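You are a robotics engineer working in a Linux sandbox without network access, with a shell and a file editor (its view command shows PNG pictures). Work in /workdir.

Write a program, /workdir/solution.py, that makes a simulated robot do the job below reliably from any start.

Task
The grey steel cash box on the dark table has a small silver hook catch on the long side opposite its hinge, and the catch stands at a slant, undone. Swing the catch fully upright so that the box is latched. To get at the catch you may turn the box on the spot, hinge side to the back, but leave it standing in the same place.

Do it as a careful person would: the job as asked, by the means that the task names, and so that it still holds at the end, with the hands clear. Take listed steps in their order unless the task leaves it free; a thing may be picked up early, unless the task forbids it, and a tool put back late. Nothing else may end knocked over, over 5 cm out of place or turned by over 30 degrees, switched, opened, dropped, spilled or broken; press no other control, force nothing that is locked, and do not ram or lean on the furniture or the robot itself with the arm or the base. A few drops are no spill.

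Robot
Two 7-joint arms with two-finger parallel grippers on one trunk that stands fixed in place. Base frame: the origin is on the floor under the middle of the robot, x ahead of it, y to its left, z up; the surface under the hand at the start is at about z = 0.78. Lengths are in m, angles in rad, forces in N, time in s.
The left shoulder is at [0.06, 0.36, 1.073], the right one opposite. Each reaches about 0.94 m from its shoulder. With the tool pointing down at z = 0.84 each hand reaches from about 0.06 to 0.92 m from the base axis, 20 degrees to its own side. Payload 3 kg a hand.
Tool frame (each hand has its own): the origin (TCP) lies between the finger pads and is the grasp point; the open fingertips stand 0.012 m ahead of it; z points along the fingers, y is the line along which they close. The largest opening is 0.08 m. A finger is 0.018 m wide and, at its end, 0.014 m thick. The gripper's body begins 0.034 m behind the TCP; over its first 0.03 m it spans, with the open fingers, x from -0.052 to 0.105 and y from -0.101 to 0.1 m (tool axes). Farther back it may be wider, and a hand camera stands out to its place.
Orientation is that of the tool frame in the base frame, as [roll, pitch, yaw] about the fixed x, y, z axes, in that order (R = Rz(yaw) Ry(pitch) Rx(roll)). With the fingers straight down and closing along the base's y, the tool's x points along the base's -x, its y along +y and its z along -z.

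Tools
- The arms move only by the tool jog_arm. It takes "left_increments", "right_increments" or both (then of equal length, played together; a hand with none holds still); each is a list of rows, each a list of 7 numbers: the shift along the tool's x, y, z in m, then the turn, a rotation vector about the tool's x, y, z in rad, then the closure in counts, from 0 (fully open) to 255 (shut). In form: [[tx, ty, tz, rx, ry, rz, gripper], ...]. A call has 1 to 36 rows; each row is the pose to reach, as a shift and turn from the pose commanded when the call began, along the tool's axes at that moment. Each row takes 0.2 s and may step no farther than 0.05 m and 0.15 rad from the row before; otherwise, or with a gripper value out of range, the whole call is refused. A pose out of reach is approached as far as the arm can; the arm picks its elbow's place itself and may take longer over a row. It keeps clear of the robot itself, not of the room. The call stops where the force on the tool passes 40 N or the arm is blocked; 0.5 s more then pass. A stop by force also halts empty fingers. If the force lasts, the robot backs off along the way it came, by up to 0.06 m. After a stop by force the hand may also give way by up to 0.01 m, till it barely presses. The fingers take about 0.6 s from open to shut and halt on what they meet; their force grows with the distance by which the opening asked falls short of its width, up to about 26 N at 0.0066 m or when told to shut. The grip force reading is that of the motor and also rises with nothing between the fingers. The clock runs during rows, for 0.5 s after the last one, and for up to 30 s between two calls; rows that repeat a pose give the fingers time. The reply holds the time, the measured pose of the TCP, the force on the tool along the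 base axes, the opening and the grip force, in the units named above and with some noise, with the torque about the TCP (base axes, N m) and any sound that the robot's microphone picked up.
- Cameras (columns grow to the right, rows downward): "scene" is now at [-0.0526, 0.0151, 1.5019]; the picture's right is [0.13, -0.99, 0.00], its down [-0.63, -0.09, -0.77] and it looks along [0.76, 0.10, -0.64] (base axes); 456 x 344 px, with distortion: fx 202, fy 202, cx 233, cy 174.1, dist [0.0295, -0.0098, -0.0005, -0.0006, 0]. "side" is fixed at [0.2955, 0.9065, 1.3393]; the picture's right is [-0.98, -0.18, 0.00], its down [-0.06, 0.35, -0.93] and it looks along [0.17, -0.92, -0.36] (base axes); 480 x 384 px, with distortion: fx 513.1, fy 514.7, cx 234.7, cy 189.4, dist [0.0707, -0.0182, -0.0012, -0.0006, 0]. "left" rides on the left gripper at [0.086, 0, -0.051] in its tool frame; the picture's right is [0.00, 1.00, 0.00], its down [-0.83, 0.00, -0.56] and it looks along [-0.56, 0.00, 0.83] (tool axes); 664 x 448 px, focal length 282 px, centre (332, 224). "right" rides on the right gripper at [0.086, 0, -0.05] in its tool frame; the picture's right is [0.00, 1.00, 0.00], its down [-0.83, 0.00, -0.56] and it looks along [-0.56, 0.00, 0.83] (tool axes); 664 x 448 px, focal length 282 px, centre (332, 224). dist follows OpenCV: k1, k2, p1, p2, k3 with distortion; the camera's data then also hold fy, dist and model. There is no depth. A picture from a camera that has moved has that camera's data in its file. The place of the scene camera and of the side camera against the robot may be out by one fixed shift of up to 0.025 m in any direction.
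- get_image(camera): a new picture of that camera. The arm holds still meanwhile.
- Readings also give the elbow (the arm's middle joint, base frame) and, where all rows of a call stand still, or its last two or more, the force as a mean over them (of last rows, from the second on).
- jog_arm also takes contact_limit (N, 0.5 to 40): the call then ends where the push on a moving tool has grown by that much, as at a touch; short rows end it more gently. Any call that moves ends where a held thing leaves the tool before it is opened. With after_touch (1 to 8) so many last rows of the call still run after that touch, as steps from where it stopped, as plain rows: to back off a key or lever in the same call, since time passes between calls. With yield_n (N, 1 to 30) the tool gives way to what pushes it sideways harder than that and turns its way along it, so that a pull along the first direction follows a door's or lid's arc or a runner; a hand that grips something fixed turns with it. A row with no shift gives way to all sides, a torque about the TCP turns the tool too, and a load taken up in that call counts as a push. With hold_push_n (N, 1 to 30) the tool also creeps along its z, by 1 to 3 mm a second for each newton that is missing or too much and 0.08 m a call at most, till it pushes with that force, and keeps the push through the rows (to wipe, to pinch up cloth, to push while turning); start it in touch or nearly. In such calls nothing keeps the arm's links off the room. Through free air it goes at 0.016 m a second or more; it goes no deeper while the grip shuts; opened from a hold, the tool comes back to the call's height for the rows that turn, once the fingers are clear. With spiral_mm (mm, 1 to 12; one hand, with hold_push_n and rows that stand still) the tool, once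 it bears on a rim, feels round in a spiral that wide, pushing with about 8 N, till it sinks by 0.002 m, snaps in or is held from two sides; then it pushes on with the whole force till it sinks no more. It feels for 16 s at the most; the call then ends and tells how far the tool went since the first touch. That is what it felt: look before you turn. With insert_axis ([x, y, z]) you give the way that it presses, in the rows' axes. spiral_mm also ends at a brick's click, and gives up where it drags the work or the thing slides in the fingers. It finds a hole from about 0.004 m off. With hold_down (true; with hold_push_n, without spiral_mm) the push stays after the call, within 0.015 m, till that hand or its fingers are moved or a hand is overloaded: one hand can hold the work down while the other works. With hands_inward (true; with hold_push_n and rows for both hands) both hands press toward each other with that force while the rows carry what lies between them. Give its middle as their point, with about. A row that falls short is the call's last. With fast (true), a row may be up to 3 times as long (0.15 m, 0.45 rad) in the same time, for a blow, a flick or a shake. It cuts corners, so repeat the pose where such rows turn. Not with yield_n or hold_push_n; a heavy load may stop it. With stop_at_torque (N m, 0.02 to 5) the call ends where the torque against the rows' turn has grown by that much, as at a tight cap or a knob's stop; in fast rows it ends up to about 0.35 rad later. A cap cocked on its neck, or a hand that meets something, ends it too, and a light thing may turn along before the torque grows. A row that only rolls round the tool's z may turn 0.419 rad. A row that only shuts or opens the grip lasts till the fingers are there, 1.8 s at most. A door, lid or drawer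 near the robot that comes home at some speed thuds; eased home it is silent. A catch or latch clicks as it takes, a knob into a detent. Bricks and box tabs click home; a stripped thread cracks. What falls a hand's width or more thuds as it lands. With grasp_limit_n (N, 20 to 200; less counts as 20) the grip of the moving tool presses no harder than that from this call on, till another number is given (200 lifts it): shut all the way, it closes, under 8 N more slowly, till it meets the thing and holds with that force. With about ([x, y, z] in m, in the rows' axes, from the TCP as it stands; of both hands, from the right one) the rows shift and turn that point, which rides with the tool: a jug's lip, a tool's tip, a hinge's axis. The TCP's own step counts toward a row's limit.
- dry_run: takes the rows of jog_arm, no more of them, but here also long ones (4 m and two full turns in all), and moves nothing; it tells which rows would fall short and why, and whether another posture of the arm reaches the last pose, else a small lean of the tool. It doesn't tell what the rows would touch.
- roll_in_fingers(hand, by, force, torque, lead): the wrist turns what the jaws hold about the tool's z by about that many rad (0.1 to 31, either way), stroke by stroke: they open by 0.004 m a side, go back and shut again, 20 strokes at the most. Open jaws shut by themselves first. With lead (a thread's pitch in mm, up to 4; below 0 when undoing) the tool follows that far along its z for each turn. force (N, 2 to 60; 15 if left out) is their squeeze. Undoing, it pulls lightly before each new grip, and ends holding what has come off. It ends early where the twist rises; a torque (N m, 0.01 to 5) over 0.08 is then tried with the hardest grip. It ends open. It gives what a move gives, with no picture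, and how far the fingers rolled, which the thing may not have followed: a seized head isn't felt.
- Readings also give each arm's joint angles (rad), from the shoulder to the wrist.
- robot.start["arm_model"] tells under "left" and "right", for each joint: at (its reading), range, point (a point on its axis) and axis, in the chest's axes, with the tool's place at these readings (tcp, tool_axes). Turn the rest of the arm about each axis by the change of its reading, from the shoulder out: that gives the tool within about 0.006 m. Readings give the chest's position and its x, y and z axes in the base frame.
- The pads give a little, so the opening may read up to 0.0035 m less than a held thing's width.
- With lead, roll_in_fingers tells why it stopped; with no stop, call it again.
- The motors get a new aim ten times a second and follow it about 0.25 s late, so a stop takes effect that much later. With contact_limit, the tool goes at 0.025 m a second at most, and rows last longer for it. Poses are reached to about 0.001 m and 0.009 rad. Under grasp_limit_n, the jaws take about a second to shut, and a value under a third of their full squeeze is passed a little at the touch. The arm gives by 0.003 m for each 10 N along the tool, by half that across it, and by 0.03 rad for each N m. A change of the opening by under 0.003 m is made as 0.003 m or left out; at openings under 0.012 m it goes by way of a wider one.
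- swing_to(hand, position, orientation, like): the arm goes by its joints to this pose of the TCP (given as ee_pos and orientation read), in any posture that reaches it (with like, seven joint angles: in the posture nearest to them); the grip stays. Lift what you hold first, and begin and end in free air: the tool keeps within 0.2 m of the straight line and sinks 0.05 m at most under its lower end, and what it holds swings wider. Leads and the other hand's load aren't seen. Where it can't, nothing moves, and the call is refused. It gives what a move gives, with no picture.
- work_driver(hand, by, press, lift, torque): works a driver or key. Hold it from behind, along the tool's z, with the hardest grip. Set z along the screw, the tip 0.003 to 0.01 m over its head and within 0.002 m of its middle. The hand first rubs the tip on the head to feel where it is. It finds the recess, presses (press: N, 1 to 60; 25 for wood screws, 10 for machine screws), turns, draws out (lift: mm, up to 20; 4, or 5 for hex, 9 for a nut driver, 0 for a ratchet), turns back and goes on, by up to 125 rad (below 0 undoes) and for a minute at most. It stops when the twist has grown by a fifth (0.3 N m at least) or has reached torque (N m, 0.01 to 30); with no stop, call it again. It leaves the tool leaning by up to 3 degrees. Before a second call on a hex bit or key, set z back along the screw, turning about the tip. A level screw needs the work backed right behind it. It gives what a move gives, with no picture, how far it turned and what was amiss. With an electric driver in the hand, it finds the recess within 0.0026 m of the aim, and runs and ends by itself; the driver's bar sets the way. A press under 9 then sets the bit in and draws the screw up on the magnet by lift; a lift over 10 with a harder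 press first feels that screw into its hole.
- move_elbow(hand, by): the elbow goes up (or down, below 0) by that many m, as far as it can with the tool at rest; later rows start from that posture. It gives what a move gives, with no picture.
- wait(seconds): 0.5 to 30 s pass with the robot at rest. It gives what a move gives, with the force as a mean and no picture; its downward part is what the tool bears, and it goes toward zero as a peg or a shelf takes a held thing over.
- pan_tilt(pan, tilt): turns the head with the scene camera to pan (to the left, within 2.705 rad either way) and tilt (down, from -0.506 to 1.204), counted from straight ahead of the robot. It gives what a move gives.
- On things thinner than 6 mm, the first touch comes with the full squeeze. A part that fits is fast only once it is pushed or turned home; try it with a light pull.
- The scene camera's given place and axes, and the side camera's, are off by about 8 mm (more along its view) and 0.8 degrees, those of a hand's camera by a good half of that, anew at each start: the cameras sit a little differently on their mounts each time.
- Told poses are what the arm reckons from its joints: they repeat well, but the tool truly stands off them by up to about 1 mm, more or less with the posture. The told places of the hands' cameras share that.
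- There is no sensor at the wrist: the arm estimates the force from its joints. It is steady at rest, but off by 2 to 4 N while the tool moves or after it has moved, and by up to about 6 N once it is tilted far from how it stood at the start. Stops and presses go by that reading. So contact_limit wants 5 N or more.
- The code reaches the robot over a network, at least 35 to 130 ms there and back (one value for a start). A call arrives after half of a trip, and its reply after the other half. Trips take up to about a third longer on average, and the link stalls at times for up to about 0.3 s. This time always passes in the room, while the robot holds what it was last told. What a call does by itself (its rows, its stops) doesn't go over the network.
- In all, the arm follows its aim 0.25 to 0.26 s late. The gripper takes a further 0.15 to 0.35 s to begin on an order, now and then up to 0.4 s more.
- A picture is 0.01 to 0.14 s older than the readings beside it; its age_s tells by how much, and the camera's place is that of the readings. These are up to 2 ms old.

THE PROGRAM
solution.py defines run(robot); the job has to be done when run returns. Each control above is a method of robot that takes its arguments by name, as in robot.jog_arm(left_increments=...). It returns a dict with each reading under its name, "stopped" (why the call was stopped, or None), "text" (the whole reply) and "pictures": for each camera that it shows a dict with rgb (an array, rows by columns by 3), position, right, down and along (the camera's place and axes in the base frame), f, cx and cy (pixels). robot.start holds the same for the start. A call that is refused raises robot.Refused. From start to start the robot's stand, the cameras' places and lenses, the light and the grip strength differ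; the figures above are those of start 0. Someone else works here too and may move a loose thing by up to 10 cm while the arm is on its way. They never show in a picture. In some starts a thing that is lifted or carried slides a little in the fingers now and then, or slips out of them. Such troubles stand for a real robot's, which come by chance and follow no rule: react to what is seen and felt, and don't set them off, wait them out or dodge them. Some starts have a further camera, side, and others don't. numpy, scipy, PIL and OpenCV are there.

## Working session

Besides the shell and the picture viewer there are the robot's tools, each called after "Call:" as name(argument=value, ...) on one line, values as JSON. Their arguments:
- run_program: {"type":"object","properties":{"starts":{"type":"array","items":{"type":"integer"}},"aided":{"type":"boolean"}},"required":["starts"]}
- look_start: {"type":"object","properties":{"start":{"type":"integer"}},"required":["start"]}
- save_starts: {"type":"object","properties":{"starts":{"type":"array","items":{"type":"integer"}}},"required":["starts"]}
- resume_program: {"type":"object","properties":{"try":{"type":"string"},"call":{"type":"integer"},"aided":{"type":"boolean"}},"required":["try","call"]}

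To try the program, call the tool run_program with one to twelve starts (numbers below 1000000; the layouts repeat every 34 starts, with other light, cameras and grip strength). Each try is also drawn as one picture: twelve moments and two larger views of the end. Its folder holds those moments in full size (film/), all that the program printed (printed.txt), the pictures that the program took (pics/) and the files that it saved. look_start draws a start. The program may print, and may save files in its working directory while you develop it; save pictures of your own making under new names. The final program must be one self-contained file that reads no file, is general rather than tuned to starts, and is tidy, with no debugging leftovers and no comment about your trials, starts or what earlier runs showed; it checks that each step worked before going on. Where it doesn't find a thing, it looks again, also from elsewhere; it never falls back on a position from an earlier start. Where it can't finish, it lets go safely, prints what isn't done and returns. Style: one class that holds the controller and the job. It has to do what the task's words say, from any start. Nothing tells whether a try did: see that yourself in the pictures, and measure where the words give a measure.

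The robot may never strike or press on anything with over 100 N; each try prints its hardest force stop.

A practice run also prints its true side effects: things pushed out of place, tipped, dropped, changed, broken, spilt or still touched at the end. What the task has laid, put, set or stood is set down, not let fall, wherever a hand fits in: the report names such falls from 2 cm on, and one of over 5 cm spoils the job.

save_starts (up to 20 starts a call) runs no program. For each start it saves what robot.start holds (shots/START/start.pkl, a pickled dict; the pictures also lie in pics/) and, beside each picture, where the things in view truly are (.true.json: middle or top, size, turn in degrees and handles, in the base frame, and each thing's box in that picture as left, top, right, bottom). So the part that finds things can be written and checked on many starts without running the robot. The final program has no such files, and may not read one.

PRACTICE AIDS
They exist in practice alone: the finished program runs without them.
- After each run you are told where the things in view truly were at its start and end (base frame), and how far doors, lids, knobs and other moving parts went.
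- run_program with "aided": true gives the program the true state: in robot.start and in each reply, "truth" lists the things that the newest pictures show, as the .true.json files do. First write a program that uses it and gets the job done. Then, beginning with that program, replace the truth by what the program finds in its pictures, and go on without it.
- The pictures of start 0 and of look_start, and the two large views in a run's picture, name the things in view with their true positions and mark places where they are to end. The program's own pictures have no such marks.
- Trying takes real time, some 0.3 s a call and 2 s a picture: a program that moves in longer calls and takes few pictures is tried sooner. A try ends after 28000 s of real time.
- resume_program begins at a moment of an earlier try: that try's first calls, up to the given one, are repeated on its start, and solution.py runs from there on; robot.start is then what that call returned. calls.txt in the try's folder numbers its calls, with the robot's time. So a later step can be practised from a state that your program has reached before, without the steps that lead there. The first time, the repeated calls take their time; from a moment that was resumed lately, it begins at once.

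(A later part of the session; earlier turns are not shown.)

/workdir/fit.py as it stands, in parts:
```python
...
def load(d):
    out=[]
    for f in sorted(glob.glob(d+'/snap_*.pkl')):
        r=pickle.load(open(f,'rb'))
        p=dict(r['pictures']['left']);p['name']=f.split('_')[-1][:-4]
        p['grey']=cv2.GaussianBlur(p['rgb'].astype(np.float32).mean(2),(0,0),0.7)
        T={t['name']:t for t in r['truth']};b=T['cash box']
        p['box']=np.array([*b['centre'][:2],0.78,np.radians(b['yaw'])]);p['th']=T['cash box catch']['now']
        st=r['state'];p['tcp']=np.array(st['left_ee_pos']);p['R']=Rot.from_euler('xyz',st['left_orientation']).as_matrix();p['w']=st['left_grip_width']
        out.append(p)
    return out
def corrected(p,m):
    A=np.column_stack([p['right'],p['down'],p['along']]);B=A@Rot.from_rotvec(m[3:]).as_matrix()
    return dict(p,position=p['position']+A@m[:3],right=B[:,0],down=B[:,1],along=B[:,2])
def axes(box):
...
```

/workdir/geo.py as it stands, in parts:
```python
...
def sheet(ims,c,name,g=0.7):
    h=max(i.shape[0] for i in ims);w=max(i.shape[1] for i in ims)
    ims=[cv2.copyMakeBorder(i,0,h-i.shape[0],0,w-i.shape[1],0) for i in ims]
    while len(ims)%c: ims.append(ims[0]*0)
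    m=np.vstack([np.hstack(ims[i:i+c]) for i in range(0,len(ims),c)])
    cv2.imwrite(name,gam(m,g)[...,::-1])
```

View /workdir/v/g.png

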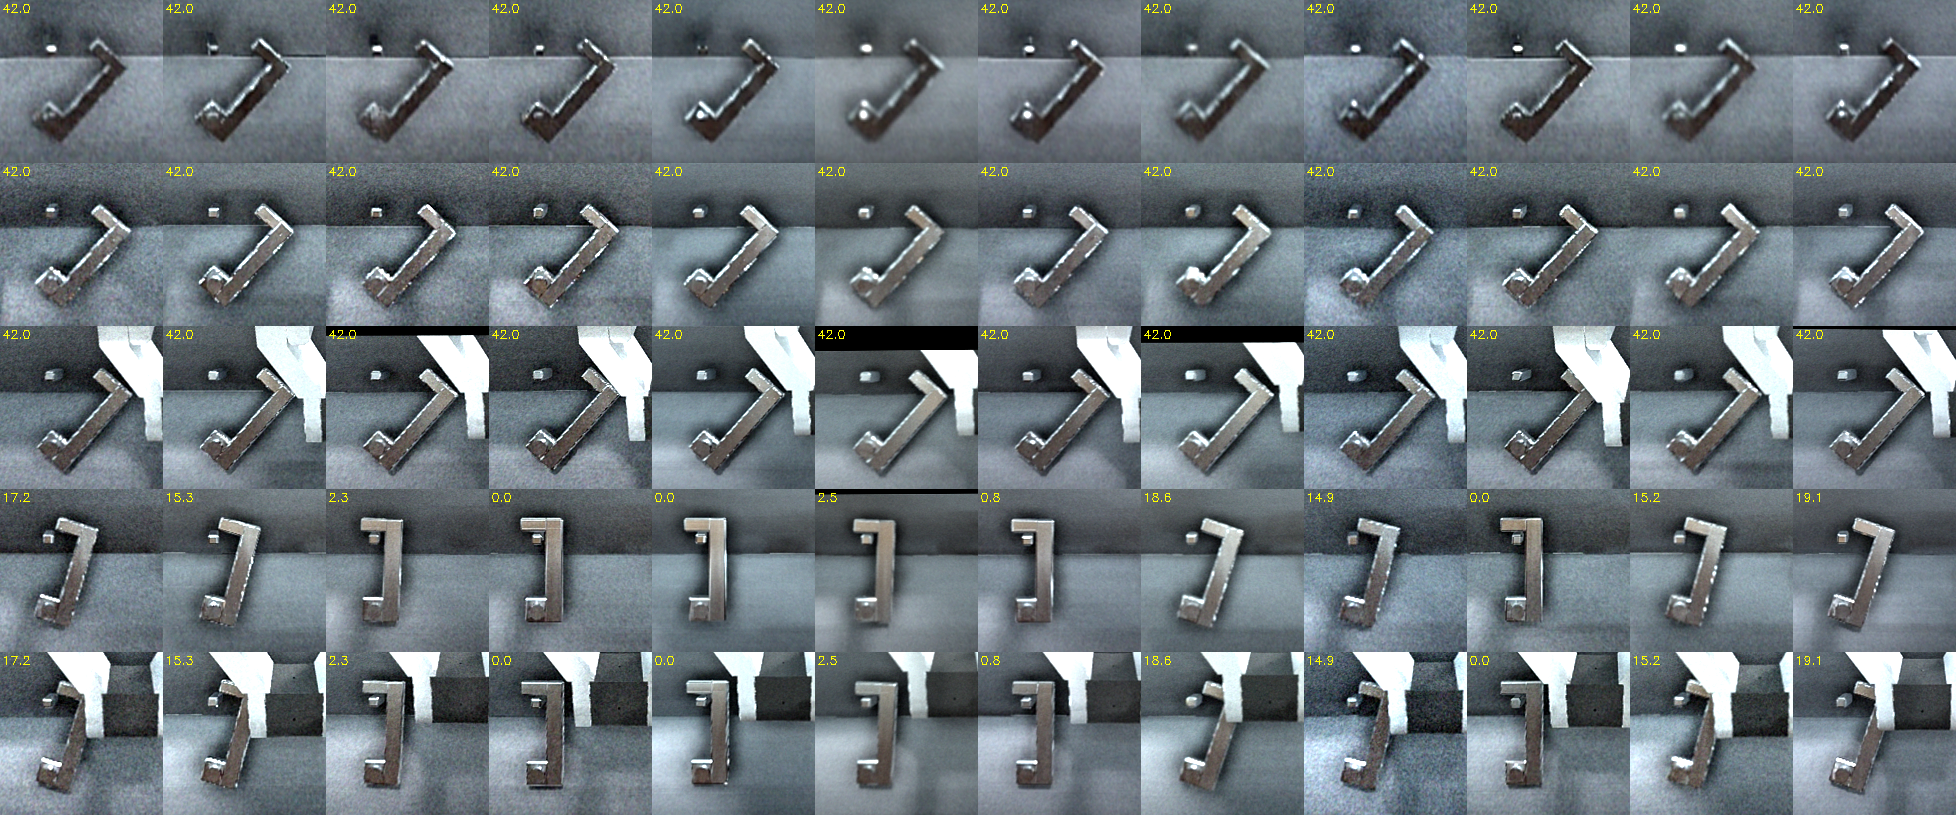

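View /workdir/v/h.png

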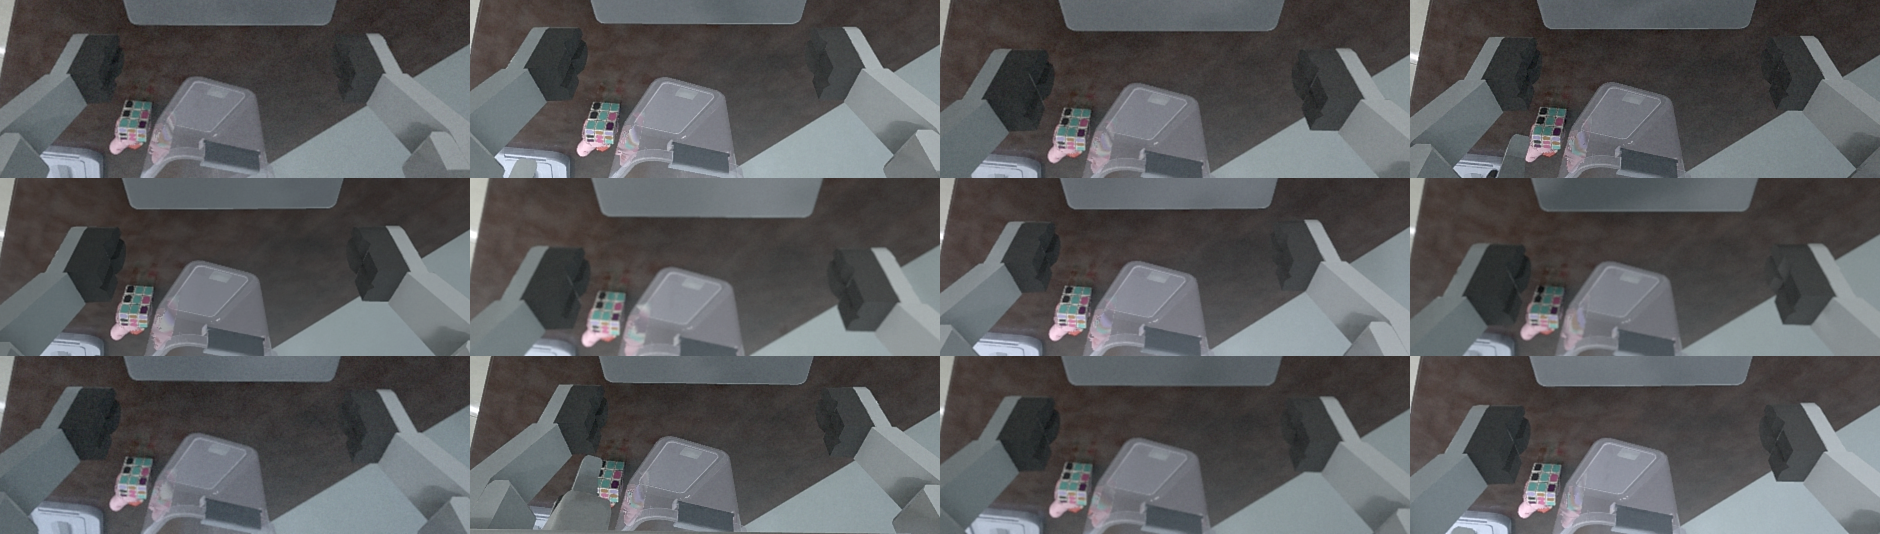

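```bash
cd /workdir && cp solution.py old_aided.py && cat > solution.py <<'E'
"""Latch the hook catch of the steel cash box.

The head camera finds the box. A hand camera, calibrated on its own fingers, measures the box
and the slant of the hook. The shut fingertips sweep the hook upright about its pivot, so the
box stays where it stands, and the hand camera checks the result.
"""
import itertools

import cv2
import numpy as np
from scipy.optimize import least_squares
from scipy.spatial.transform import Rotation

TABLE_Z = 0.78
SIDES = {"left": 1.0, "right": -1.0}
OPEN, SHUT = 0, 255

# The box's frame has its origin under the box's middle, x out of the catch side and z up.
# A pose of the box is (x, y, z, heading of its x axis).
BOX_SIZE = np.array([0.1715, 0.2502, 0.0883])
CORNER_RADIUS, TOP_RADIUS, FOOT_RADIUS = 0.0115, 0.0052, 0.0063
FACE_X = 0.085
PIVOT = np.array([0.0918, 0.065, 0.032])
# Outline of the upright hook about its pivot, as (y, z); undone, it leans toward +y.
HOOK = np.array([(9.8, 36.2), (-6.3, 36.2), (-6.3, 31.5), (3.6, 31.5),
                 (3.6, 4.4), (-4.4, 4.4), (-4.4, -4.4), (9.8, -4.4)]) / 1000
UPRIGHT = np.radians(1.5)

# Borders of a finger's black pad, in the tool frame with y counted from the pad's face:
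# (one end, other end, direction toward the pale side).
PAD_BORDERS = np.array([[(0.009, 0.0083, -0.003), (0.009, 0.0083, 0.008), (0, 1, 0)],
                        [(0.006, 0.0075, -0.005), (-0.003, 0.0075, -0.005), (0, 0, -1)]])
# The spot of the shut fingers that bears on the hook, in the tool frame.
FINGERTIP = np.array([-0.009, 0.014, 0.012])
# How far a hand camera may sit off its told place: shift and turn, in its own axes.
SEAT_SPREAD = np.array([0.005, 0.005, 0.005, 0.008, 0.008, 0.008])

# Places of the TCP in the box's frame, and the lean of the tool beside the box.
ABOVE = np.array([0.10, 0.0, 0.27])
BESIDE = np.array([0.17, 0.03, 0.15])
CLOSE = np.array([0.135, 0.09, 0.075])
LEAN = 0.35


class CatchLatcher:
    """The controller and the job. A step that fails raises RuntimeError with the reason."""

    def __init__(self, robot):
        self.robot = robot
        self.readings = robot.start
        self.aims = {hand: self.measured_pose(hand) for hand in SIDES}
        self.seats = {camera: np.zeros(6) for camera in ("scene", *SIDES)}
        self.hand = None
        self.box = None
        self.views = []

    # ---- The job ----

    def run(self):
        """Latch the catch, starting over from a clear position when a step fails."""
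        for _ in range(5):
            try:
                self.spread_hands()
                self.find_catch()
                self.latch()
                self.confirm()
            except (RuntimeError, self.robot.Refused) as trouble:
                print(f"Backing off: {trouble}")
                self.withdraw()
            else:
                self.withdraw()
                print("The catch stands upright; the box is latched.")
                return
        print("Not done: the catch was not seen to stand upright.")

    def find_catch(self):
        """Inspect the long sides of whatever looks like the box, till one bears the catch."""
        for sighting in self.sightings():
            if sighting[:2] @ self.box_axes(sighting)[:2, 0] > 0:
                sighting[3] += np.pi
            for half_turn in (0.0, np.pi):
                self.box = sighting + (0, 0, 0, half_turn)
                self.hand = "left" if self.from_box((0.3, 0, 0))[1] > 0 else "right"
                is_box = self.survey()
                if is_box and self.inspect_side():
                    return
                self.withdraw()
                self.spread_hands()
                if not is_box:
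                    break
        raise RuntimeError("no cash box with a catch is in sight")

    def sightings(self):
        """Yield likely poses of the box, looking from a new place whenever they run out."""
        ahead = (0.6, 0.0)
        yield from self.find_footprints(self.look("scene"), ahead, 0.7)
        for pan in (0.0, 0.5, -0.5):
            self.robot.pan_tilt(pan=pan, tilt=0.8)
            yield from self.find_footprints(self.look("scene"), ahead, 0.7)
        for hand, side in SIDES.items():
            self.move(hand, [(0.55, 0.15 * side, TABLE_Z + 0.4)], self.tool_axes(np.pi))
            view = self.look(hand)
            self.spread_hands()
            yield from self.find_footprints(view, ahead, 0.7)

    def survey(self):
        """Centre the hand over the box and measure its outline. Tell whether it is the box."""
        for _ in range(3):
            expected = self.box
            self.move(self.hand, [self.from_box(ABOVE)], self.tool_axes(self.box[3]))
            self.views = [self.look(self.hand)]
            self.calibrate_seat(self.views[0])
            found = self.find_footprints(self.views[0], expected[:2], 0.35)
            if not found:
                return False
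            self.box = found[0]
            self.box[3] += np.pi * round((expected[3] - self.box[3]) / np.pi)
            shift = self.box - expected
            if np.hypot(*shift[:2]) < 0.04 and abs(shift[3]) < 0.2:
                self.fit_box((14, 8, 4, 3))
                return self.outline_share(self.views[0]) > 0.6
        return False

    def inspect_side(self):
        """Refine the box's pose from beside it. Tell whether this side bears the catch."""
        self.move(self.hand, [self.from_box(BESIDE)], self.tool_axes(self.box[3], LEAN))
        view = self.look(self.hand)
        self.views.append(view)
        self.fit_box((8, 4, 3))
        if min(self.outline_share(each) for each in self.views) < 0.5:
            raise RuntimeError("the box is no longer where it was seen")
        return self.find_hook(view) is not None

    def latch(self):
        """Sweep the hook upright, a little farther each time while it still leans."""
        slant = self.slant_from_close()
        for overshoot in (0.003, 0.004, 0.006):
            if slant < UPRIGHT:
                return
            self.sweep(slant, overshoot)
            slant = self.slant_from_close()
        if slant >= UPRIGHT:
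            raise RuntimeError(f"the catch still leans by {np.degrees(slant):.0f} degrees")

    def slant_from_close(self):
        """Read the hook's slant from close by, and follow any slight slide of the box."""
        self.move(self.hand, [self.from_box(CLOSE)], self.tool_axes(self.box[3], LEAN),
                  step=0.02, guarded=True)
        slant, slide = self.read_hook()
        self.box[:3] = self.from_box((0, slide, 0))
        return slant

    def sweep(self, slant, overshoot):
        """Set the shut fingertips behind the hook's outer corner and follow its arc."""
        axes = self.tool_axes(self.box[3], LEAN)

        def behind(angle, slack=0.0, gap=0.002):
            _, y, z = self.hook_points(HOOK[0], angle)
            return self.from_box((FACE_X + gap, y + slack, z - 0.006)) - axes @ self.fingertip()

        def go(points, step):
            self.move(self.hand, points, axes, step=step, grip=SHUT, guarded=True)

        go([behind(slant, 0.008, 0.02)], 0.008)
        seen, slide = self.read_hook()
        if abs(slide) > 0.003 or abs(seen - slant) > 0.1:
            raise RuntimeError("the catch moved while the hand came near")
        go([behind(slant, 0.006)], 0.004)
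        arc = np.linspace(slant, 0.0, 2 + int(slant / 0.07))
        go([behind(angle) for angle in arc], 0.003)
        go([behind(0.0, -overshoot)], 0.001)
        go([behind(0.0, 0.006), behind(0.0, 0.008, 0.03)], 0.004)

    def confirm(self):
        """With the hand well clear, see that the hook has stayed upright."""
        self.move(self.hand, [self.from_box(BESIDE)], self.tool_axes(self.box[3], LEAN))
        if self.read_hook()[0] > 3 * UPRIGHT:
            raise RuntimeError("the catch did not stay upright")

    def read_hook(self):
        """Take a picture and return the hook's slant and its slide along the box."""
        found = self.find_hook(self.look(self.hand))
        if found is None:
            raise RuntimeError("the catch is no longer where it was seen")
        return found

    # ---- Motion ----

    def measured_pose(self, hand):
        axes = Rotation.from_euler("xyz", self.readings[f"{hand}_orientation"]).as_matrix()
        return np.array(self.readings[f"{hand}_ee_pos"]), axes

    def move(self, hand, points, axes, step=0.035, grip=OPEN, guarded=False):
        """Carry the TCP through the points while the tool turns to the given axes."""
        start, start_axes = self.aims[hand]
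        turn = Rotation.from_matrix(start_axes.T @ axes).as_rotvec()
        path = [start]
        for point in points:
            count = max(np.linalg.norm(point - path[-1]) / step, np.linalg.norm(turn) / 0.12, 1)
            path.extend(np.linspace(path[-1], point, int(np.ceil(count)) + 1)[1:])
        poses = [(point, start_axes @ Rotation.from_rotvec(turn * share).as_matrix())
                 for point, share in zip(path, np.linspace(0, 1, len(path)))]
        poses = poses[1:] + poses[-1:]
        for first in range(0, len(poses), 36):
            self.jog(hand, poses[first:first + 36], grip, guarded)

    def jog(self, hand, poses, grip, guarded):
        """Play the poses in one call and check that the tool reached the last."""
        origin, frame = self.aims[hand]
        rows = [((point - origin) @ frame).tolist()
                + Rotation.from_matrix(frame.T @ axes).as_rotvec().tolist() + [grip]
                for point, axes in poses]
        guard = {"contact_limit": 12.0} if guarded else {}
        self.readings = self.robot.jog_arm(**{f"{hand}_increments": rows}, **guard)
        self.aims[hand] = poses[-1]
        reached = self.measured_pose(hand)
        miss = np.linalg.norm(reached[0] - poses[-1][0])
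        if self.readings["stopped"] or miss > 0.003:
            self.aims[hand] = reached
        if self.readings["stopped"] or miss > 0.01:
            reason = self.readings["stopped"] or "out of reach"
            raise RuntimeError(f"the {hand} hand fell short ({reason})")

    def spread_hands(self):
        """Hold both hands high and wide, out of the cameras' view and of each other's way."""
        for hand, side in SIDES.items():
            self.move(hand, [(0.55, 0.42 * side, TABLE_Z + 0.32)], self.tool_axes(np.pi))

    def withdraw(self):
        """Take the working hand away from the box's side and then up."""
        if self.hand is None:
            return
        point, axes = self.aims[self.hand]
        if point[2] < TABLE_Z + 0.12:
            point = point + 0.03 * self.box_axes(self.box)[:, 0]
        shut = self.readings[f"{self.hand}_grip_width"] < 0.04
        try:
            self.move(self.hand, [point, (*point[:2], max(point[2], TABLE_Z + 0.27))], axes,
                      step=0.025, grip=SHUT if shut else OPEN)
        except (RuntimeError, self.robot.Refused) as trouble:
            print(f"The hand may not be clear: {trouble}")

    # ---- Geometry ----

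    @staticmethod
    def tool_axes(heading, lean=0.0):
        """Fingers down, camera toward the heading; the lean tips the fingers away from it."""
        return Rotation.from_euler("xyz", (np.pi, lean, heading)).as_matrix()

    @staticmethod
    def box_axes(box):
        return Rotation.from_euler("z", box[3]).as_matrix()

    def from_box(self, points, box=None):
        box = self.box if box is None else box
        return box[:3] + np.asarray(points) @ self.box_axes(box).T

    @staticmethod
    def fingertip():
        return FINGERTIP

    @staticmethod
    def hook_points(outline, slant):
        """Points of the hook's outline in the box's frame, at that slant."""
        cos, sin = np.cos(slant), np.sin(slant)
        return PIVOT + outline @ np.array([(0, cos, -sin), (0, sin, cos)])

    @staticmethod
    def spread_along(edges, count):
        """Turn edges (end, end, side) into rows of points, tangents and sides."""
        first, last, side = np.moveaxis(np.asarray(edges), 1, 0)
        points = np.linspace(first, last, count, axis=1).reshape(-1, 3)
        return points, np.repeat(last - first, count, axis=0), np.repeat(side, count, axis=0)

    def box_outline(self, view):
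        """Points on the rounded box's silhouette in a view, in the box's frame."""
        eye = (view["position"] + view["axes"] @ self.seats[view["camera"]][:3] - self.box[:3])
        eye = eye @ self.box_axes(self.box)
        half, edges = BOX_SIZE / 2, []
        for along, signs in itertools.product(range(3), itertools.product((-1, 1), repeat=2)):
            across = [axis for axis in range(3) if axis != along]
            radius = CORNER_RADIUS if along == 2 else TOP_RADIUS if signs[1] > 0 else FOOT_RADIUS
            middle = np.array([0, 0, half[2]])
            middle[across] += signs * (half[across] - radius)
            to_eye = signs * (eye - middle)[across]
            bearing = np.arctan2(to_eye[1], to_eye[0])
            grazing = np.arccos(min(radius / np.hypot(*to_eye), 1.0))
            for angle in (bearing - grazing, bearing + grazing):
                if np.cos(angle) > 0 and np.sin(angle) > 0:
                    outward = np.zeros(3)
                    outward[across] = np.multiply(signs, (np.cos(angle), np.sin(angle)))
                    spot = middle + radius * outward
                    extent = np.eye(3)[along] * (half[along] - 0.018)
                    edges.append((spot - extent, spot + extent, -outward))
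        return self.spread_along(edges, 24)

    def pad_borders(self, view):
        """Points on the borders of both finger pads, in the base frame."""
        edges = PAD_BORDERS.copy()
        edges[:, :2, 1] += view["opening"] / 2
        edges = np.concatenate([edges, edges * (1, -1, 1)])
        tcp, axes = view["tool"]
        points, tangents, sides = (part @ axes.T for part in self.spread_along(edges, 12))
        return tcp + points, tangents, sides

    # ---- Vision ----

    def look(self, camera):
        """Take a picture and add what is needed to measure in it."""
        view = dict(self.robot.get_image(camera=camera)["pictures"][camera], camera=camera)
        view["position"] = np.asarray(view["position"])
        view["axes"] = np.column_stack([view["right"], view["down"], view["along"]])
        colour = cv2.GaussianBlur(np.asarray(view["rgb"], np.float32), (0, 0), 0.7)
        view["grey"] = np.log(colour.mean(axis=2) + 10)
        view["steel"] = np.log(np.maximum(colour[..., 2] - 0.5 * colour[..., 0], 0) + 5)
        if camera in SIDES:
            view["tool"] = self.measured_pose(camera)
            view["opening"] = self.readings[f"{camera}_grip_width"]
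        return view

    def project(self, view, points, seat=None):
        """Pixels of points given in the base frame."""
        seat = self.seats[view["camera"]] if seat is None else seat
        local = (points - view["position"]) @ view["axes"] - seat[:3]
        local = local @ Rotation.from_rotvec(seat[3:]).as_matrix()
        ray = local[..., :2] / np.maximum(local[..., 2:], 1e-3)
        if "dist" in view:
            square = np.minimum(np.sum(ray ** 2, axis=-1, keepdims=True), 3.0)
            ray = ray * (1 + square * (view["dist"][0] + square * view["dist"][1]))
        return ray * (view["f"], view.get("fy", view["f"])) + (view["cx"], view["cy"])

    @staticmethod
    def sample(image, pixels):
        grid = (pixels - 0.5).astype(np.float32).reshape(len(pixels), -1, 2)
        values = cv2.remap(image, grid, None, cv2.INTER_LINEAR, borderMode=cv2.BORDER_REPLICATE)
        return values.reshape(pixels.shape[:-1])

    def find_footprints(self, view, centre, reach):
        """Poses at which a grey block of the box's size stands on dark ground, best first."""
        cell = 0.005
        ticks = np.arange(-reach, reach, cell)
        x, y = np.meshgrid(centre[0] + ticks, centre[1] + ticks, indexing="ij")
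        # Only over the footprint do the rays to both the foot and the top of the box meet it.
        plan = np.minimum(*(
            self.sample(view["steel"], self.project(view, np.dstack([x, y, np.full_like(x, z)])))
            for z in (TABLE_Z, TABLE_Z + BOX_SIZE[2])))

        def mean_over(mask, image=plan):
            return cv2.filter2D(image, -1, (mask / mask.sum()).astype(np.float32))

        offsets = np.moveaxis(np.mgrid[-36:37, -36:37], 0, -1) * cell
        headings = np.radians(np.arange(0, 180, 4))
        scores = []
        for heading in headings:
            local = offsets @ self.box_axes((0, 0, 0, heading))[:2, :2]
            beyond = np.abs(local) - BOX_SIZE[:2] / 2
            steps = []
            for axis, sign in itertools.product((0, 1), (-1, 1)):
                strip = (sign * local[..., axis] > 0) & (beyond[..., 1 - axis] < -0.005)
                inner, outer = (strip & (np.abs(beyond[..., axis] - middle) < 0.01)
                                for middle in (-0.01, 0.01))
                steps.append(mean_over(inner) - mean_over(outer))
            inside = beyond.max(axis=2) < -0.01
            variance = mean_over(inside, plan ** 2) - mean_over(inside) ** 2
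            weakest = np.sort(steps, axis=0)[:3].mean(axis=0)
            scores.append(weakest - np.sqrt(np.maximum(variance, 0)))
        best, turned = np.max(scores, axis=0), headings[np.argmax(scores, axis=0)]
        found = []
        self.scores = []
        while len(found) < 3:
            peak = np.unravel_index(np.argmax(best), best.shape)
            self.scores.append(best[peak])
            if best[peak] < 0.0:
                break
            found.append(np.array([x[peak], y[peak], TABLE_Z, turned[peak]]))
            best[np.hypot(x - x[peak], y - y[peak]) < 0.15] = -np.inf
        return found

    def calibrate_seat(self, view):
        """Find the shift of the hand camera at which it sees the pads where they are."""
        points, _, sides = self.pad_borders(view)
        shifts = np.mgrid[-10:10.5, -14:14.5, -18:19:1.5].reshape(3, -1).T / 1000
        moved = points - (shifts @ view["axes"].T)[:, None]
        pale, black = (self.sample(view["grey"], self.project(view, moved + by * sides, np.zeros(6)))
                       for by in (0.001, -0.001))
        contrast = (pale - black).reshape(len(shifts), 4, -1).mean(axis=2)
        score = contrast.min(axis=1) + contrast.mean(axis=1)
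        self.seat_score = score.max()
        if score.max() < 0.3:
            raise RuntimeError("the hand camera does not show the fingers")
        self.seats[view["camera"]] = np.append(shifts[np.argmax(score)], np.zeros(3))

    def find_edges(self, view, points, tangents, sides, reach):
        """Seek a dark-to-pale step across each point: its pixel, its normal and if it is there."""
        pixels = self.project(view, points)
        along = self.project(view, points + 1e-3 * tangents) - pixels
        along /= np.linalg.norm(along, axis=1, keepdims=True)
        normals = along[:, ::-1] * (1, -1)
        toward = self.project(view, points + 1e-4 * sides) - pixels
        normals *= np.where(np.sum(normals * toward, axis=1) < 0, -1, 1)[:, None]
        offsets = np.arange(-reach - 1, reach + 1.1, 0.5)
        grid = (pixels[:, None, None] + offsets[:, None, None] * normals[:, None, None]
                + np.arange(-2, 3)[:, None] * along[:, None, None])
        profile = np.exp(self.sample(view["grey"], grid)).mean(axis=2)
        rise, offsets = profile[:, 2:] - profile[:, :-2], offsets[2:-2]
        peak = np.argmax(rise[:, 1:-1] * np.exp(-0.5 * (offsets / reach) ** 2), axis=1)
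        before, at, after = (rise[np.arange(len(rise)), peak + step] for step in range(3))
        vertex = 0.5 * (before - after) / np.minimum(before - 2 * at + after, -1e-6)
        offset = offsets[peak] + 0.5 * np.clip(vertex, -1, 1)
        in_frame = np.all((pixels > 4) & (pixels < np.array(view["grey"].shape[::-1]) - 4), axis=1)
        return pixels + offset[:, None] * normals, normals, in_frame & (at > 2.5)

    def outline_edges(self, view, reach):
        """The box's silhouette points that no finger hides, and the edges found at them."""
        points, tangents, sides = self.box_outline(view)
        pixels = self.project(view, self.from_box(points))
        tcp, axes = view["tool"]
        tips = self.project(view, tcp + np.array([(0.01, -0.034, 0.015), (0.01, 0.034, 0.015)]) @ axes.T)
        free = (pixels[:, 1] < tips[:, 1].min()) | ((pixels[:, 0] > tips[0, 0] + 15) & (pixels[:, 0] < tips[1, 0] - 15))
        turn = self.box_axes(self.box).T
        return points[free], self.find_edges(view, self.from_box(points[free]),
                                             tangents[free] @ turn, sides[free] @ turn, reach)

    def outline_share(self, view):
        """The share of the box's silhouette that shows right where its pose puts it."""
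        points, (pixels, _, seen) = self.outline_edges(view, 4)
        miss = np.linalg.norm(pixels - self.project(view, self.from_box(points)), axis=1)
        return np.sum(seen & (miss < 1.5)) / max(len(points), 1)

    def fit_box(self, reaches):
        """Fit the box's pose and the camera's seat to the edges in all views, coarse to fine."""
        for reach in reaches:
            outlines = [self.outline_edges(view, reach) for view in self.views]
            borders = [self.pad_borders(view) for view in self.views]
            pads = [(border[0], self.find_edges(view, *border, min(reach, 5)))
                    for view, border in zip(self.views, borders)]

            def misfit(guess):
                box, seat = guess[:4], guess[4:]
                parts = [0.5 * seat / SEAT_SPREAD, [0.5 * (box[2] - TABLE_Z) / 0.005]]
                for view, (outline, found), pad in zip(self.views, outlines, pads):
                    for points, (pixels, normals, seen) in ((self.from_box(outline, box), found), pad):
                        miss = self.project(view, points, seat) - pixels
                        parts.append(np.sum(miss * normals, axis=1)[seen])
                return np.concatenate(parts)

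            fit = least_squares(misfit, np.append(self.box, self.seats[self.hand]), x_scale=0.01,
                                loss="cauchy", f_scale=max(0.5, reach / 6), max_nfev=30)
            self.box, self.seats[self.hand] = fit.x[:4], fit.x[4:]

    def find_hook(self, view):
        """Match the hook's outline on the box's side: its slant and slide, or None."""
        cell, margin = 0.0003, 22
        y, z = np.meshgrid(np.arange(0.04, 0.115, cell), np.arange(0.01, 0.082, cell), indexing="ij")
        plane = self.from_box(np.dstack([np.full_like(y, PIVOT[0]), y, z]))
        face = cv2.GaussianBlur(self.sample(view["grey"], self.project(view, plane)), (0, 0), 1.2)
        slope = np.dstack(np.gradient(face))
        size = np.linalg.norm(slope, axis=2, keepdims=True)
        slope /= size + 2 * np.median(size) + 1e-9
        # Doubling the angle makes an edge count alike whichever of its sides is paler.
        grain = ((slope[..., 0] + 1j * slope[..., 1]) ** 2).astype(np.complex64)
        outline = np.concatenate([
            np.linspace(first, last, int(np.linalg.norm(last - first) / 0.0007), endpoint=False)
            for first, last in zip(HOOK, np.roll(HOOK, -1, axis=0))])
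        shifts = np.arange(-margin, margin + 1)
        slants = np.radians(np.arange(-6, 84, 0.5))
        scores = []
        for slant in slants:
            points = self.hook_points(outline, slant)[:, 1:]
            run = (np.roll(points, -1, axis=0) - points) @ (1, 1j)
            index = np.round((points - (y[0, 0], z[0, 0])) / cell).astype(int)
            rows = np.clip(index[:, 0] + shifts[:, None, None], 0, face.shape[0] - 1)
            columns = np.clip(index[:, 1] + shifts[:, None], 0, face.shape[1] - 1)
            scores.append(-(grain[rows, columns] @ np.conj(run / np.abs(run)) ** 2).real / len(run))
        best, slide, rise = np.unravel_index(np.argmax(scores), np.shape(scores))
        self.hook_score = (np.max(scores), shifts[rise] * cell)
        if np.max(scores) < 0.0:
            return None
        return slants[best], shifts[slide] * cell


def run(robot):
    CatchLatcher(robot).run()
E
cat > off.py <<'E'
import numpy as np,pickle,glob,json,time,importlib
import solution as S
class Fake:
    def __init__(s,start): s.start=start; s.pic=None
    def get_image(s,camera): return {'pictures':{camera:s.pic}}
def view(c,pic,cam,state=None):
    c.robot.pic=pic
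    if state: c.readings=state
    return c.look(cam)
def truth(T):
    T={t['name']:t for t in T};b=T['cash box']
    return np.array([*b['centre'][:2],.78,np.radians(b['yaw']-90)]),T.get('cash box catch',{}).get('now')
def wrap(a): return (a+np.pi/2)%np.pi-np.pi/2
E
cat > t5.py <<'E'
from off import *
for s in range(40):
    st=pickle.load(open(f'shots/{s}/start.pkl','rb'));c=S.CatchLatcher(Fake(st))
    b,_=truth(json.load(open(f'shots/{s}/pics/000_scene.true.json'))['things'])
    t=time.time();F=c.find_footprints(view(c,st['pictures']['scene'],'scene'),(.6,0),.7)
    print(s,round(time.time()-t,1),np.round(c.scores,2),[(np.round((f-b)[:2]*1e3).tolist(),round(np.degrees(wrap(f[3]-b[3])))) for f in F])
E
python3 t5.py
```

```text
0 2.2 [0.66 0.12 0.11] [([-35.0, 10.0], 0), ([675.0, -365.0], -88), ([145.0, -415.0], 68)]
1 2.3 [0.82 0.08 0.07] [([-25.0, 10.0], 0), ([155.0, -415.0], 68), ([-340.0, -615.0], -76)]
2 2.2 [0.82 0.17 0.08] [([-5.0, -5.0], 0), ([670.0, -340.0], -72), ([-505.0, -460.0], 68)]
3 2.3 [0.74 0.13 0.1 ] [([-10.0, -5.0], 0), ([345.0, -600.0], 60), ([695.0, 765.0], -32)]
4 2.0 [0.69 0.15 0.1 ] [([-25.0, -15.0], 0), ([-285.0, 715.0], 16), ([160.0, -445.0], 68)]
5 1.8 [0.7  0.09 0.09] [([-15.0, 15.0], 0), ([655.0, 405.0], 8), ([200.0, -425.0], -28)]
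6 1.8 [0.76 0.21 0.1 ] [([-5.0, -5.0], 0), ([425.0, -600.0], 60), ([695.0, 535.0], -32)]
7 1.8 [0.74 0.25 0.09] [([-20.0, -10.0], 0), ([715.0, 285.0], 12), ([205.0, -495.0], -40)]
8 1.9 [0.84 0.17 0.13] [([-25.0, 10.0], 0), ([385.0, -420.0], -40), ([680.0, 745.0], -32)]
9 1.9 [0.79 0.15 0.09] [([-25.0, -10.0], 0), ([-460.0, 390.0], -36), ([540.0, 300.0], 16)]
10 2.0 [0.85 0.13 0.07] [([-20.0, 10.0], 0), ([165.0, -435.0], 52), ([-330.0, 710.0], 16)]
11 2.2 [0.9  0.16 0.12] [([0.0, -5.0], 0), ([195.0, -445.0], 68), ([645.0, 220.0], 0)]
12 2.2 [0.64 0.16 0.14] [([-50.0, -5.0], 0), ([170.0, -400.0], -48), ([-370.0, 760.0], 20)]
13 2.3 [0.74 0.11 0.08] [([-30.0, 15.0], 0), ([-425.0, 330.0], -28), ([530.0, -165.0], 48)]
14 2.2 [0.88 0.1  0.09] [([5.0, 5.0], 0), ([650.0, 165.0], 0), ([650.0, -290.0], -68)]
15 1.9 [0.79 0.18 0.13] [([5.0, 5.0], 0), ([220.0, -600.0], 60), ([655.0, -315.0], -68)]
16 2.2 [0.92 0.27 0.15] [([-20.0, 0.0], 0), ([-290.0, -620.0], -80), ([-420.0, 420.0], -28)]
17 2.0 [0.9  0.17 0.09] [([-10.0, -5.0], 0), ([695.0, 630.0], -32), ([-375.0, 715.0], 20)]
18 1.8 [0.78 0.09 0.08] [([-15.0, -30.0], 0), ([-490.0, -425.0], 72), ([690.0, -430.0], 64)]
19 2.0 [0.81 0.19 0.14] [([-5.0, 5.0], 0), ([190.0, -430.0], 68), ([-285.0, 710.0], 16)]
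20 2.0 [0.66 0.11 0.07] [([-25.0, -20.0], 0), ([670.0, -510.0], -76), ([-495.0, -455.0], 72)]
21 1.8 [0.78 0.11 0.07] [([0.0, 5.0], 0), ([230.0, -465.0], -20), ([-475.0, -400.0], 76)]
22 2.2 [0.94 0.08 0.06] [([5.0, 10.0], 0), ([-425.0, -450.0], 76), ([190.0, -435.0], 64)]
23 2.3 [0.75 0.12 0.11] [([-10.0, 0.0], 0), ([660.0, -250.0], -72), ([170.0, -425.0], 68)]
24 2.3 [0.76 0.09 0.09] [([10.0, 5.0], 0), ([635.0, 310.0], 0), ([-405.0, 760.0], 20)]
25 2.3 [0.9  0.07 0.04] [([-15.0, 0.0], 0), ([720.0, -365.0], -76), ([-440.0, -210.0], -48)]
26 2.2 [0.82 0.17 0.14] [([-15.0, -10.0], 0), ([175.0, -445.0], 68), ([550.0, -310.0], 52)]
27 2.3 [0.84 0.11 0.08] [([0.0, 0.0], 0), ([745.0, -480.0], 60), ([730.0, -330.0], -56)]
28 2.3 [0.84 0.1  0.07] [([-10.0, -5.0], 0), ([670.0, -330.0], -68), ([-440.0, 265.0], -28)]
29 2.3 [0.71 0.15 0.06] [([-40.0, -15.0], 0), ([145.0, -435.0], 68), ([-455.0, -455.0], 76)]
30 2.3 [0.74 0.12 0.08] [([-25.0, -5.0], 0), ([170.0, -435.0], 68), ([-480.0, -460.0], 80)]
31 1.9 [0.78 0.1  0.1 ] [([-10.0, -10.0], 0), ([665.0, -420.0], -72), ([565.0, 350.0], 12)]
32 2.2 [0.9  0.11 0.1 ] [([15.0, -5.0], 0), ([205.0, -450.0], 68), ([-560.0, -340.0], 84)]
33 2.2 [0.83 0.18 0.07] [([-10.0, -15.0], 0), ([390.0, -650.0], 60), ([665.0, -310.0], -68)]
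34 2.2 [0.59 0.11 0.08] [([-35.0, 10.0], 0), ([500.0, 280.0], 72), ([-475.0, -385.0], 72)]
35 2.2 [0.9  0.17 0.11] [([-10.0, 5.0], 0), ([170.0, -425.0], 68), ([-420.0, -435.0], 76)]
36 2.1 [0.74 0.29 0.09] [([-25.0, -5.0], 0), ([155.0, -435.0], 68), ([660.0, 395.0], 12)]
37 1.7 [0.84 0.15 0.11] [([-10.0, 5.0], 0), ([580.0, 315.0], 48), ([660.0, -235.0], -68)]
38 1.8 [0.86 0.09 0.06] [([0.0, -5.0], 0), ([480.0, -650.0], -32), ([-510.0, -340.0], 80)]
39 1.8 [0.78 0.17 0.13] [([-5.0, 5.0], 0), ([675.0, -455.0], -76), ([695.0, 745.0], -32)]
```

```bash
cd /workdir && cat >> off.py <<'E'
def dataset(s,c=None):
    R=[pickle.load(open(f,'rb')) for f in sorted(glob.glob(f'runs/005_start{s}/snap_*.pkl'))]
    c=S.CatchLatcher(Fake(R[0]['state']));c.hand='left'
    return c,[view(c,r['pictures']['left'],'left',r['state']) for r in R],[truth(r['truth']) for r in R]
E
cat > t6.py <<'E'
from off import *
np.set_printoptions(suppress=True,linewidth=200)
sh,M=pickle.load(open('cal1.pkl','rb'))
E=[]
for s in range(2,14):
    c,V,T=dataset(s);b=T[0][0];X=c.box_axes(b)
    err=lambda:np.round([*((c.from_box(S.PIVOT)-c.from_box(S.PIVOT,b))@X*1e3),np.degrees(wrap(c.box[3]-b[3]))],1)
    t=time.time()
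    c.calibrate_seat(V[0]);s0=c.seats['left'].copy()
    c.box=c.find_footprints(V[0],b[:2],.35)[0];c.box[3]+=np.pi*round((b[3]-c.box[3])/np.pi)
    e0=err();c.views=V[:1];c.fit_box((14,8,4,3));e1=err();sh1=c.outline_share(V[0])
    c.views=V[:2];c.fit_box((8,4,3));e2=err();E.append(e2)
    print(s,'seat',round(c.seat_score,2),np.round((s0-M[s])[:3]*1e3,1),np.round((c.seats['left']-M[s])*1e3,1),'foot',np.round(c.scores,2),e0,e1,e2,np.round([sh1]+[c.outline_share(v) for v in V[:2]],2),round(time.time()-t,1))
    o=''
    for i in (1,2,4,10):
        t=time.time();h=c.find_hook(V[i]);o+=f' | {np.degrees(h[0])-T[i][1]:.1f} sl {h[1]*1e3:.1f} ri {c.hook_score[1]*1e3:.1f} sc {c.hook_score[0]:.2f}'
    c.box[:3]=c.from_box((0,-.13,0));c.find_hook(V[1]);o+=f' | none {c.hook_score[0]:.2f}'
    c.box[:3]=c.from_box((0,.05,0));c.find_hook(V[1]);o+=f' {c.hook_score[0]:.2f}'
    c.find_hook(V[2]);o+=f' {c.hook_score[0]:.2f}'
    print('    ',o,round(time.time()-t,1))
print(np.mean(E,0),np.std(E,0))
E
python3 t6.py
```

```text
2 seat 1.73 [0.6 1.7 0.3] [ 0.3  0.5  0.9 -2.  -2.3 -1.5] foot [0.97 0.39 0.01] [ 2.5  4.3  0.  -0. ] [-0.1  0.3 -0.8 -0.1] [-1.7  0.6 -0.   0.1] [0.99 0.99 0.91] 1.3
      | 0.0 sl -0.9 ri -0.3 sc 0.45 | 0.0 sl -0.6 ri 1.2 sc 0.44 | -0.5 sl 0.9 ri -0.3 sc 0.45 | 0.8 sl -2.1 ri 0.9 sc 0.48 | none 0.07 0.07 0.08 1.9
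3 seat 1.97 [1.  0.2 1.8] [-0.2 -0.2  1.4 -3.4  0.  -0.4] foot [0.92 0.34 0.06] [ 0. -0.  0. -0.] [-0.7  1.  -1.  -0.3] [-1.7  0.3 -0.4  0.1] [0.99 0.99 0.92] 1.2
      | -0.5 sl -0.6 ri -0.3 sc 0.51 | 0.0 sl 0.0 ri 0.9 sc 0.49 | 0.0 sl 1.2 ri -0.6 sc 0.49 | 0.2 sl -1.5 ri 0.6 sc 0.52 | none 0.06 0.07 0.09 1.7
4 seat 1.9 [0.1 0.7 0.3] [ 0.3  0.4  0.4 -1.  -0.2 -3.4] foot [ 1.02 -0.01] [ 0. -0.  0. -0.] [-0.8 -0.2 -0.4  0. ] [-1.1  0.1 -0.   0.3] [0.99 0.99 0.92] 1.3
      | -1.0 sl -0.6 ri -0.6 sc 0.43 | 0.5 sl -0.6 ri 1.2 sc 0.43 | -0.5 sl 0.9 ri -0.3 sc 0.52 | 1.2 sl -4.5 ri 0.3 sc 0.57 | none 0.07 0.08 0.08 1.8
5 seat 1.79 [-1.3 -0.3  1.7] [-0.6  0.4  1.1 -0.8 -0.1 -0. ] foot [ 0.97  0.43 -0.04] [-2.5 -4.3  0.  -0. ] [-0.9  0.9 -1.  -0.2] [-1.4  0.6 -0.6  0. ] [0.97 0.97 0.91] 1.3
      | -0.5 sl -0.6 ri -0.3 sc 0.51 | 0.0 sl 0.0 ri 1.5 sc 0.44 | 0.0 sl 0.9 ri 0.3 sc 0.47 | 1.0 sl -3.0 ri 0.9 sc 0.56 | none 0.07 0.07 0.10 1.9
6 seat 1.82 [ 0.7 -0.1  0.4] [-0.3  0.5  1.1 -2.4 -0.6 -2.5] foot [0.99 0.41 0.03] [ 0. -0.  0. -0.] [-0.9  0.3 -0.4  0.1] [-2.   0.9 -0.1  0.3] [0.99 0.99 0.92] 1.1
      | -0.5 sl -0.6 ri -0.6 sc 0.53 | 0.0 sl -1.8 ri 0.6 sc 0.52 | 0.0 sl -0.3 ri 0.6 sc 0.59 | 0.0 sl -1.8 ri 0.3 sc 0.59 | none 0.06 0.08 0.10 1.6
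7 seat 1.75 [-0.8  0.  -0.1] [ 0.7  0.6  0.1 -1.3 -3.2 -2.8] foot [ 0.99 -0.01] [-6.8 -1.8  0.  -0. ] [-0.1 -0.2 -0.4  0. ] [-1.2  0.7  0.3  0.2] [1.   1.   0.92] 1.0
      | -1.0 sl -1.2 ri -1.2 sc 0.47 | 0.0 sl -1.5 ri 0.9 sc 0.45 | -2.5 sl 0.6 ri -0.9 sc 0.56 | 0.5 sl -4.8 ri 0.0 sc 0.54 | none 0.06 0.06 0.08 1.2
8 seat 1.73 [0.3 0.8 0.2] [-0.1  1.8  0.8  2.1  2.6 -3. ] foot [ 0.99  0.47 -0.02] [-4.3  2.5  0.  -0. ] [-0.7  0.1 -0.5 -0.2] [-1.8 -0.2  0.   0.3] [1.   1.   0.93] 1.0
      | -1.0 sl -0.6 ri -0.6 sc 0.46 | 0.0 sl -0.3 ri 1.2 sc 0.47 | -2.5 sl 1.2 ri 0.0 sc 0.52 | -0.8 sl -1.5 ri 0.6 sc 0.62 | none 0.06 0.07 0.07 1.4
9 seat 1.82 [0.2 0.1 0.7] [ 0.4 -0.5  0.8 -1.7 -0.6 -1.3] foot [0.83 0.42 0.03] [ 0. -0.  0. -0.] [-0.9  0.2 -1.3  0.4] [-0.8 -0.1 -0.7  0.1] [1.   1.   0.93] 1.0
      | 0.5 sl -0.9 ri -0.3 sc 0.52 | 0.0 sl 0.6 ri 0.0 sc 0.42 | 0.0 sl 1.2 ri -0.3 sc 0.55 | 0.9 sl -1.2 ri 0.6 sc 0.60 | none 0.06 0.07 0.08 1.4
10 seat 1.79 [-0.4  1.8  0.8] [ -1.1   0.6   0.4  -0.5   6.7 -11.6] foot [ 0.94 -0.03] [ 4.3 -2.5  0.  -0. ] [-0.5 -0.3 -0.6  0. ] [-1.8  0.4  0.   0.9] [0.96 0.96 0.92] 1.0
      | -0.5 sl -0.9 ri -0.6 sc 0.44 | 0.0 sl -0.9 ri 0.6 sc 0.42 | -2.5 sl 0.0 ri -1.2 sc 0.46 | 0.1 sl -1.8 ri 0.3 sc 0.47 | none 0.07 0.08 0.09 1.3
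11 seat 1.79 [-0.2  0.7  2.4] [-0.4  0.7  1.6 -3.   0.6 -2.4] foot [0.96 0.5  0.  ] [ 0. -0.  0. -0.] [-1.6  1.  -1.1  0.1] [-2.3  0.3 -0.1  0.1] [1.   1.   0.91] 1.1
      | -0.5 sl -0.6 ri -0.3 sc 0.53 | 0.0 sl 0.0 ri 0.6 sc 0.45 | 0.0 sl 0.6 ri -1.2 sc 0.50 | -1.0 sl -0.6 ri 0.6 sc 0.56 | none 0.07 0.07 0.08 1.7
12 seat 1.95 [-0.2  0.4  1.3] [ 0.   0.4  0.8 -1.7 -1.8 -0.4] foot [0.99 0.48 0.03] [ 0. -0.  0. -0.] [-0.3  0.5 -0.7 -0.1] [-1.3  0.7 -0.   0.1] [1.   1.   0.92] 1.3
      | -0.5 sl -0.6 ri -0.6 sc 0.42 | -0.5 sl -0.6 ri 0.6 sc 0.46 | 0.5 sl 0.0 ri 0.9 sc 0.46 | 0.8 sl -2.1 ri 0.3 sc 0.55 | none 0.06 0.07 0.08 1.8
13 seat 1.89 [1.3 0.3 0.5] [ -1.6   0.3   1.    0.3  12.4 -13.5] foot [ 0.9   0.   -0.04] [ 2.5  4.3  0.  -0. ] [-0.5  0.1 -0.8 -0. ] [-1.8 -0.8 -0.8  1.1] [1.   0.99 0.92] 1.4
      | 0.0 sl -0.9 ri 0.0 sc 0.47 | 0.0 sl 0.3 ri 1.2 sc 0.49 | -0.5 sl 1.5 ri 0.0 sc 0.57 | -0.1 sl -0.3 ri 0.9 sc 0.58 | none 0.06 0.07 0.07 1.7
[-1.575       0.29166667 -0.2         0.3       ] [0.40440285 0.45909028 0.32659863 0.32914029]
```

```bash
cd /workdir && cat > t7.py <<'E'
from off import *
np.set_printoptions(suppress=True,linewidth=200)
sh,M=pickle.load(open('cal1.pkl','rb'))
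D={};ims=[]
import cv2
from geo import sheet
for s in range(2,14):
    c,V,T=dataset(s);c.box=T[0][0];c.seats['left']=M[s]
    for i in (0,1):
        v=V[i];P,(px,n,ok)=c.outline_edges(v,4);r=np.sum((px-c.project(v,c.from_box(P)))*n,1)
        im=(255*(v['rgb']/255)**.6).astype(np.uint8).copy()
        for p,rr,o,q in zip(P,r,ok,px):
            k=tuple(np.where(abs(p-[0,0,.044])>S.BOX_SIZE/2-.015,np.sign(p-[0,0,.044]),0).astype(int).tolist())
            if o:D.setdefault((i,k),[]).append(rr)
            cv2.circle(im,tuple(q.astype(int)),1,(0,255,0) if o and abs(rr)<1 else (255,0,0),-1)
        B=c.pad_borders(v);px,n,ok=c.find_edges(v,*B,5);r=np.sum((px-c.project(v,B[0]))*n,1).reshape(4,-1)
        for q in px:cv2.circle(im,tuple(q.astype(int)),1,(255,255,0),-1)
        for k in range(4):
            D.setdefault((i,'pad',k,0),[]).append(r[k,:4].mean());D.setdefault((i,'pad',k,1),[]).append(r[k,-4:].mean())
        if s in(2,10,13):ims.append(im)
for k,v in D.items():print(k,len(v),np.round([np.median(v),np.std(v)],2))
sheet(ims[::2]+ims[1::2],3,'v/g.png',1)
E
python3 t7.py
```

```text
(0, (0, -1, 1)) 286 [0.03 0.1 ]
(0, (0, 1, 1)) 287 [0.24 0.15]
(0, (-1, 0, 1)) 274 [0.05 0.18]
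(0, (1, 0, -1)) 288 [0.09 1.07]
(0, (1, -1, 0)) 288 [-0.17  0.12]
(0, (1, 1, 0)) 288 [0.04 0.13]
(0, 'pad', 0, 0) 12 [2.03 1.29]
(0, 'pad', 0, 1) 12 [1.79 1.16]
(0, 'pad', 1, 0) 12 [0.67 2.29]
(0, 'pad', 1, 1) 12 [0.8  2.21]
(0, 'pad', 2, 0) 12 [1.99 1.06]
(0, 'pad', 2, 1) 12 [1.79 0.98]
(0, 'pad', 3, 0) 12 [0.71 1.43]
(0, 'pad', 3, 1) 12 [0.48 1.33]
(1, (0, -1, 1)) 31 [0.11 0.29]
(1, (0, 1, 1)) 61 [-0.3   0.26]
(1, (-1, 0, 1)) 174 [0.15 1.52]
(1, (1, 0, -1)) 288 [0.04 0.23]
(1, (1, -1, 0)) 288 [0.23 0.27]
(1, (1, 1, 0)) 288 [-0.06  0.16]
(1, 'pad', 0, 0) 12 [1.66 1.59]
(1, 'pad', 0, 1) 12 [1.43 1.51]
(1, 'pad', 1, 0) 12 [2.02 1.88]
(1, 'pad', 1, 1) 12 [2.18 1.83]
(1, 'pad', 2, 0) 12 [2.53 1.44]
(1, 'pad', 2, 1) 12 [2.27 1.3 ]
(1, 'pad', 3, 0) 12 [1.53 1.47]
(1, 'pad', 3, 1) 12 [1.37 1.37]
```

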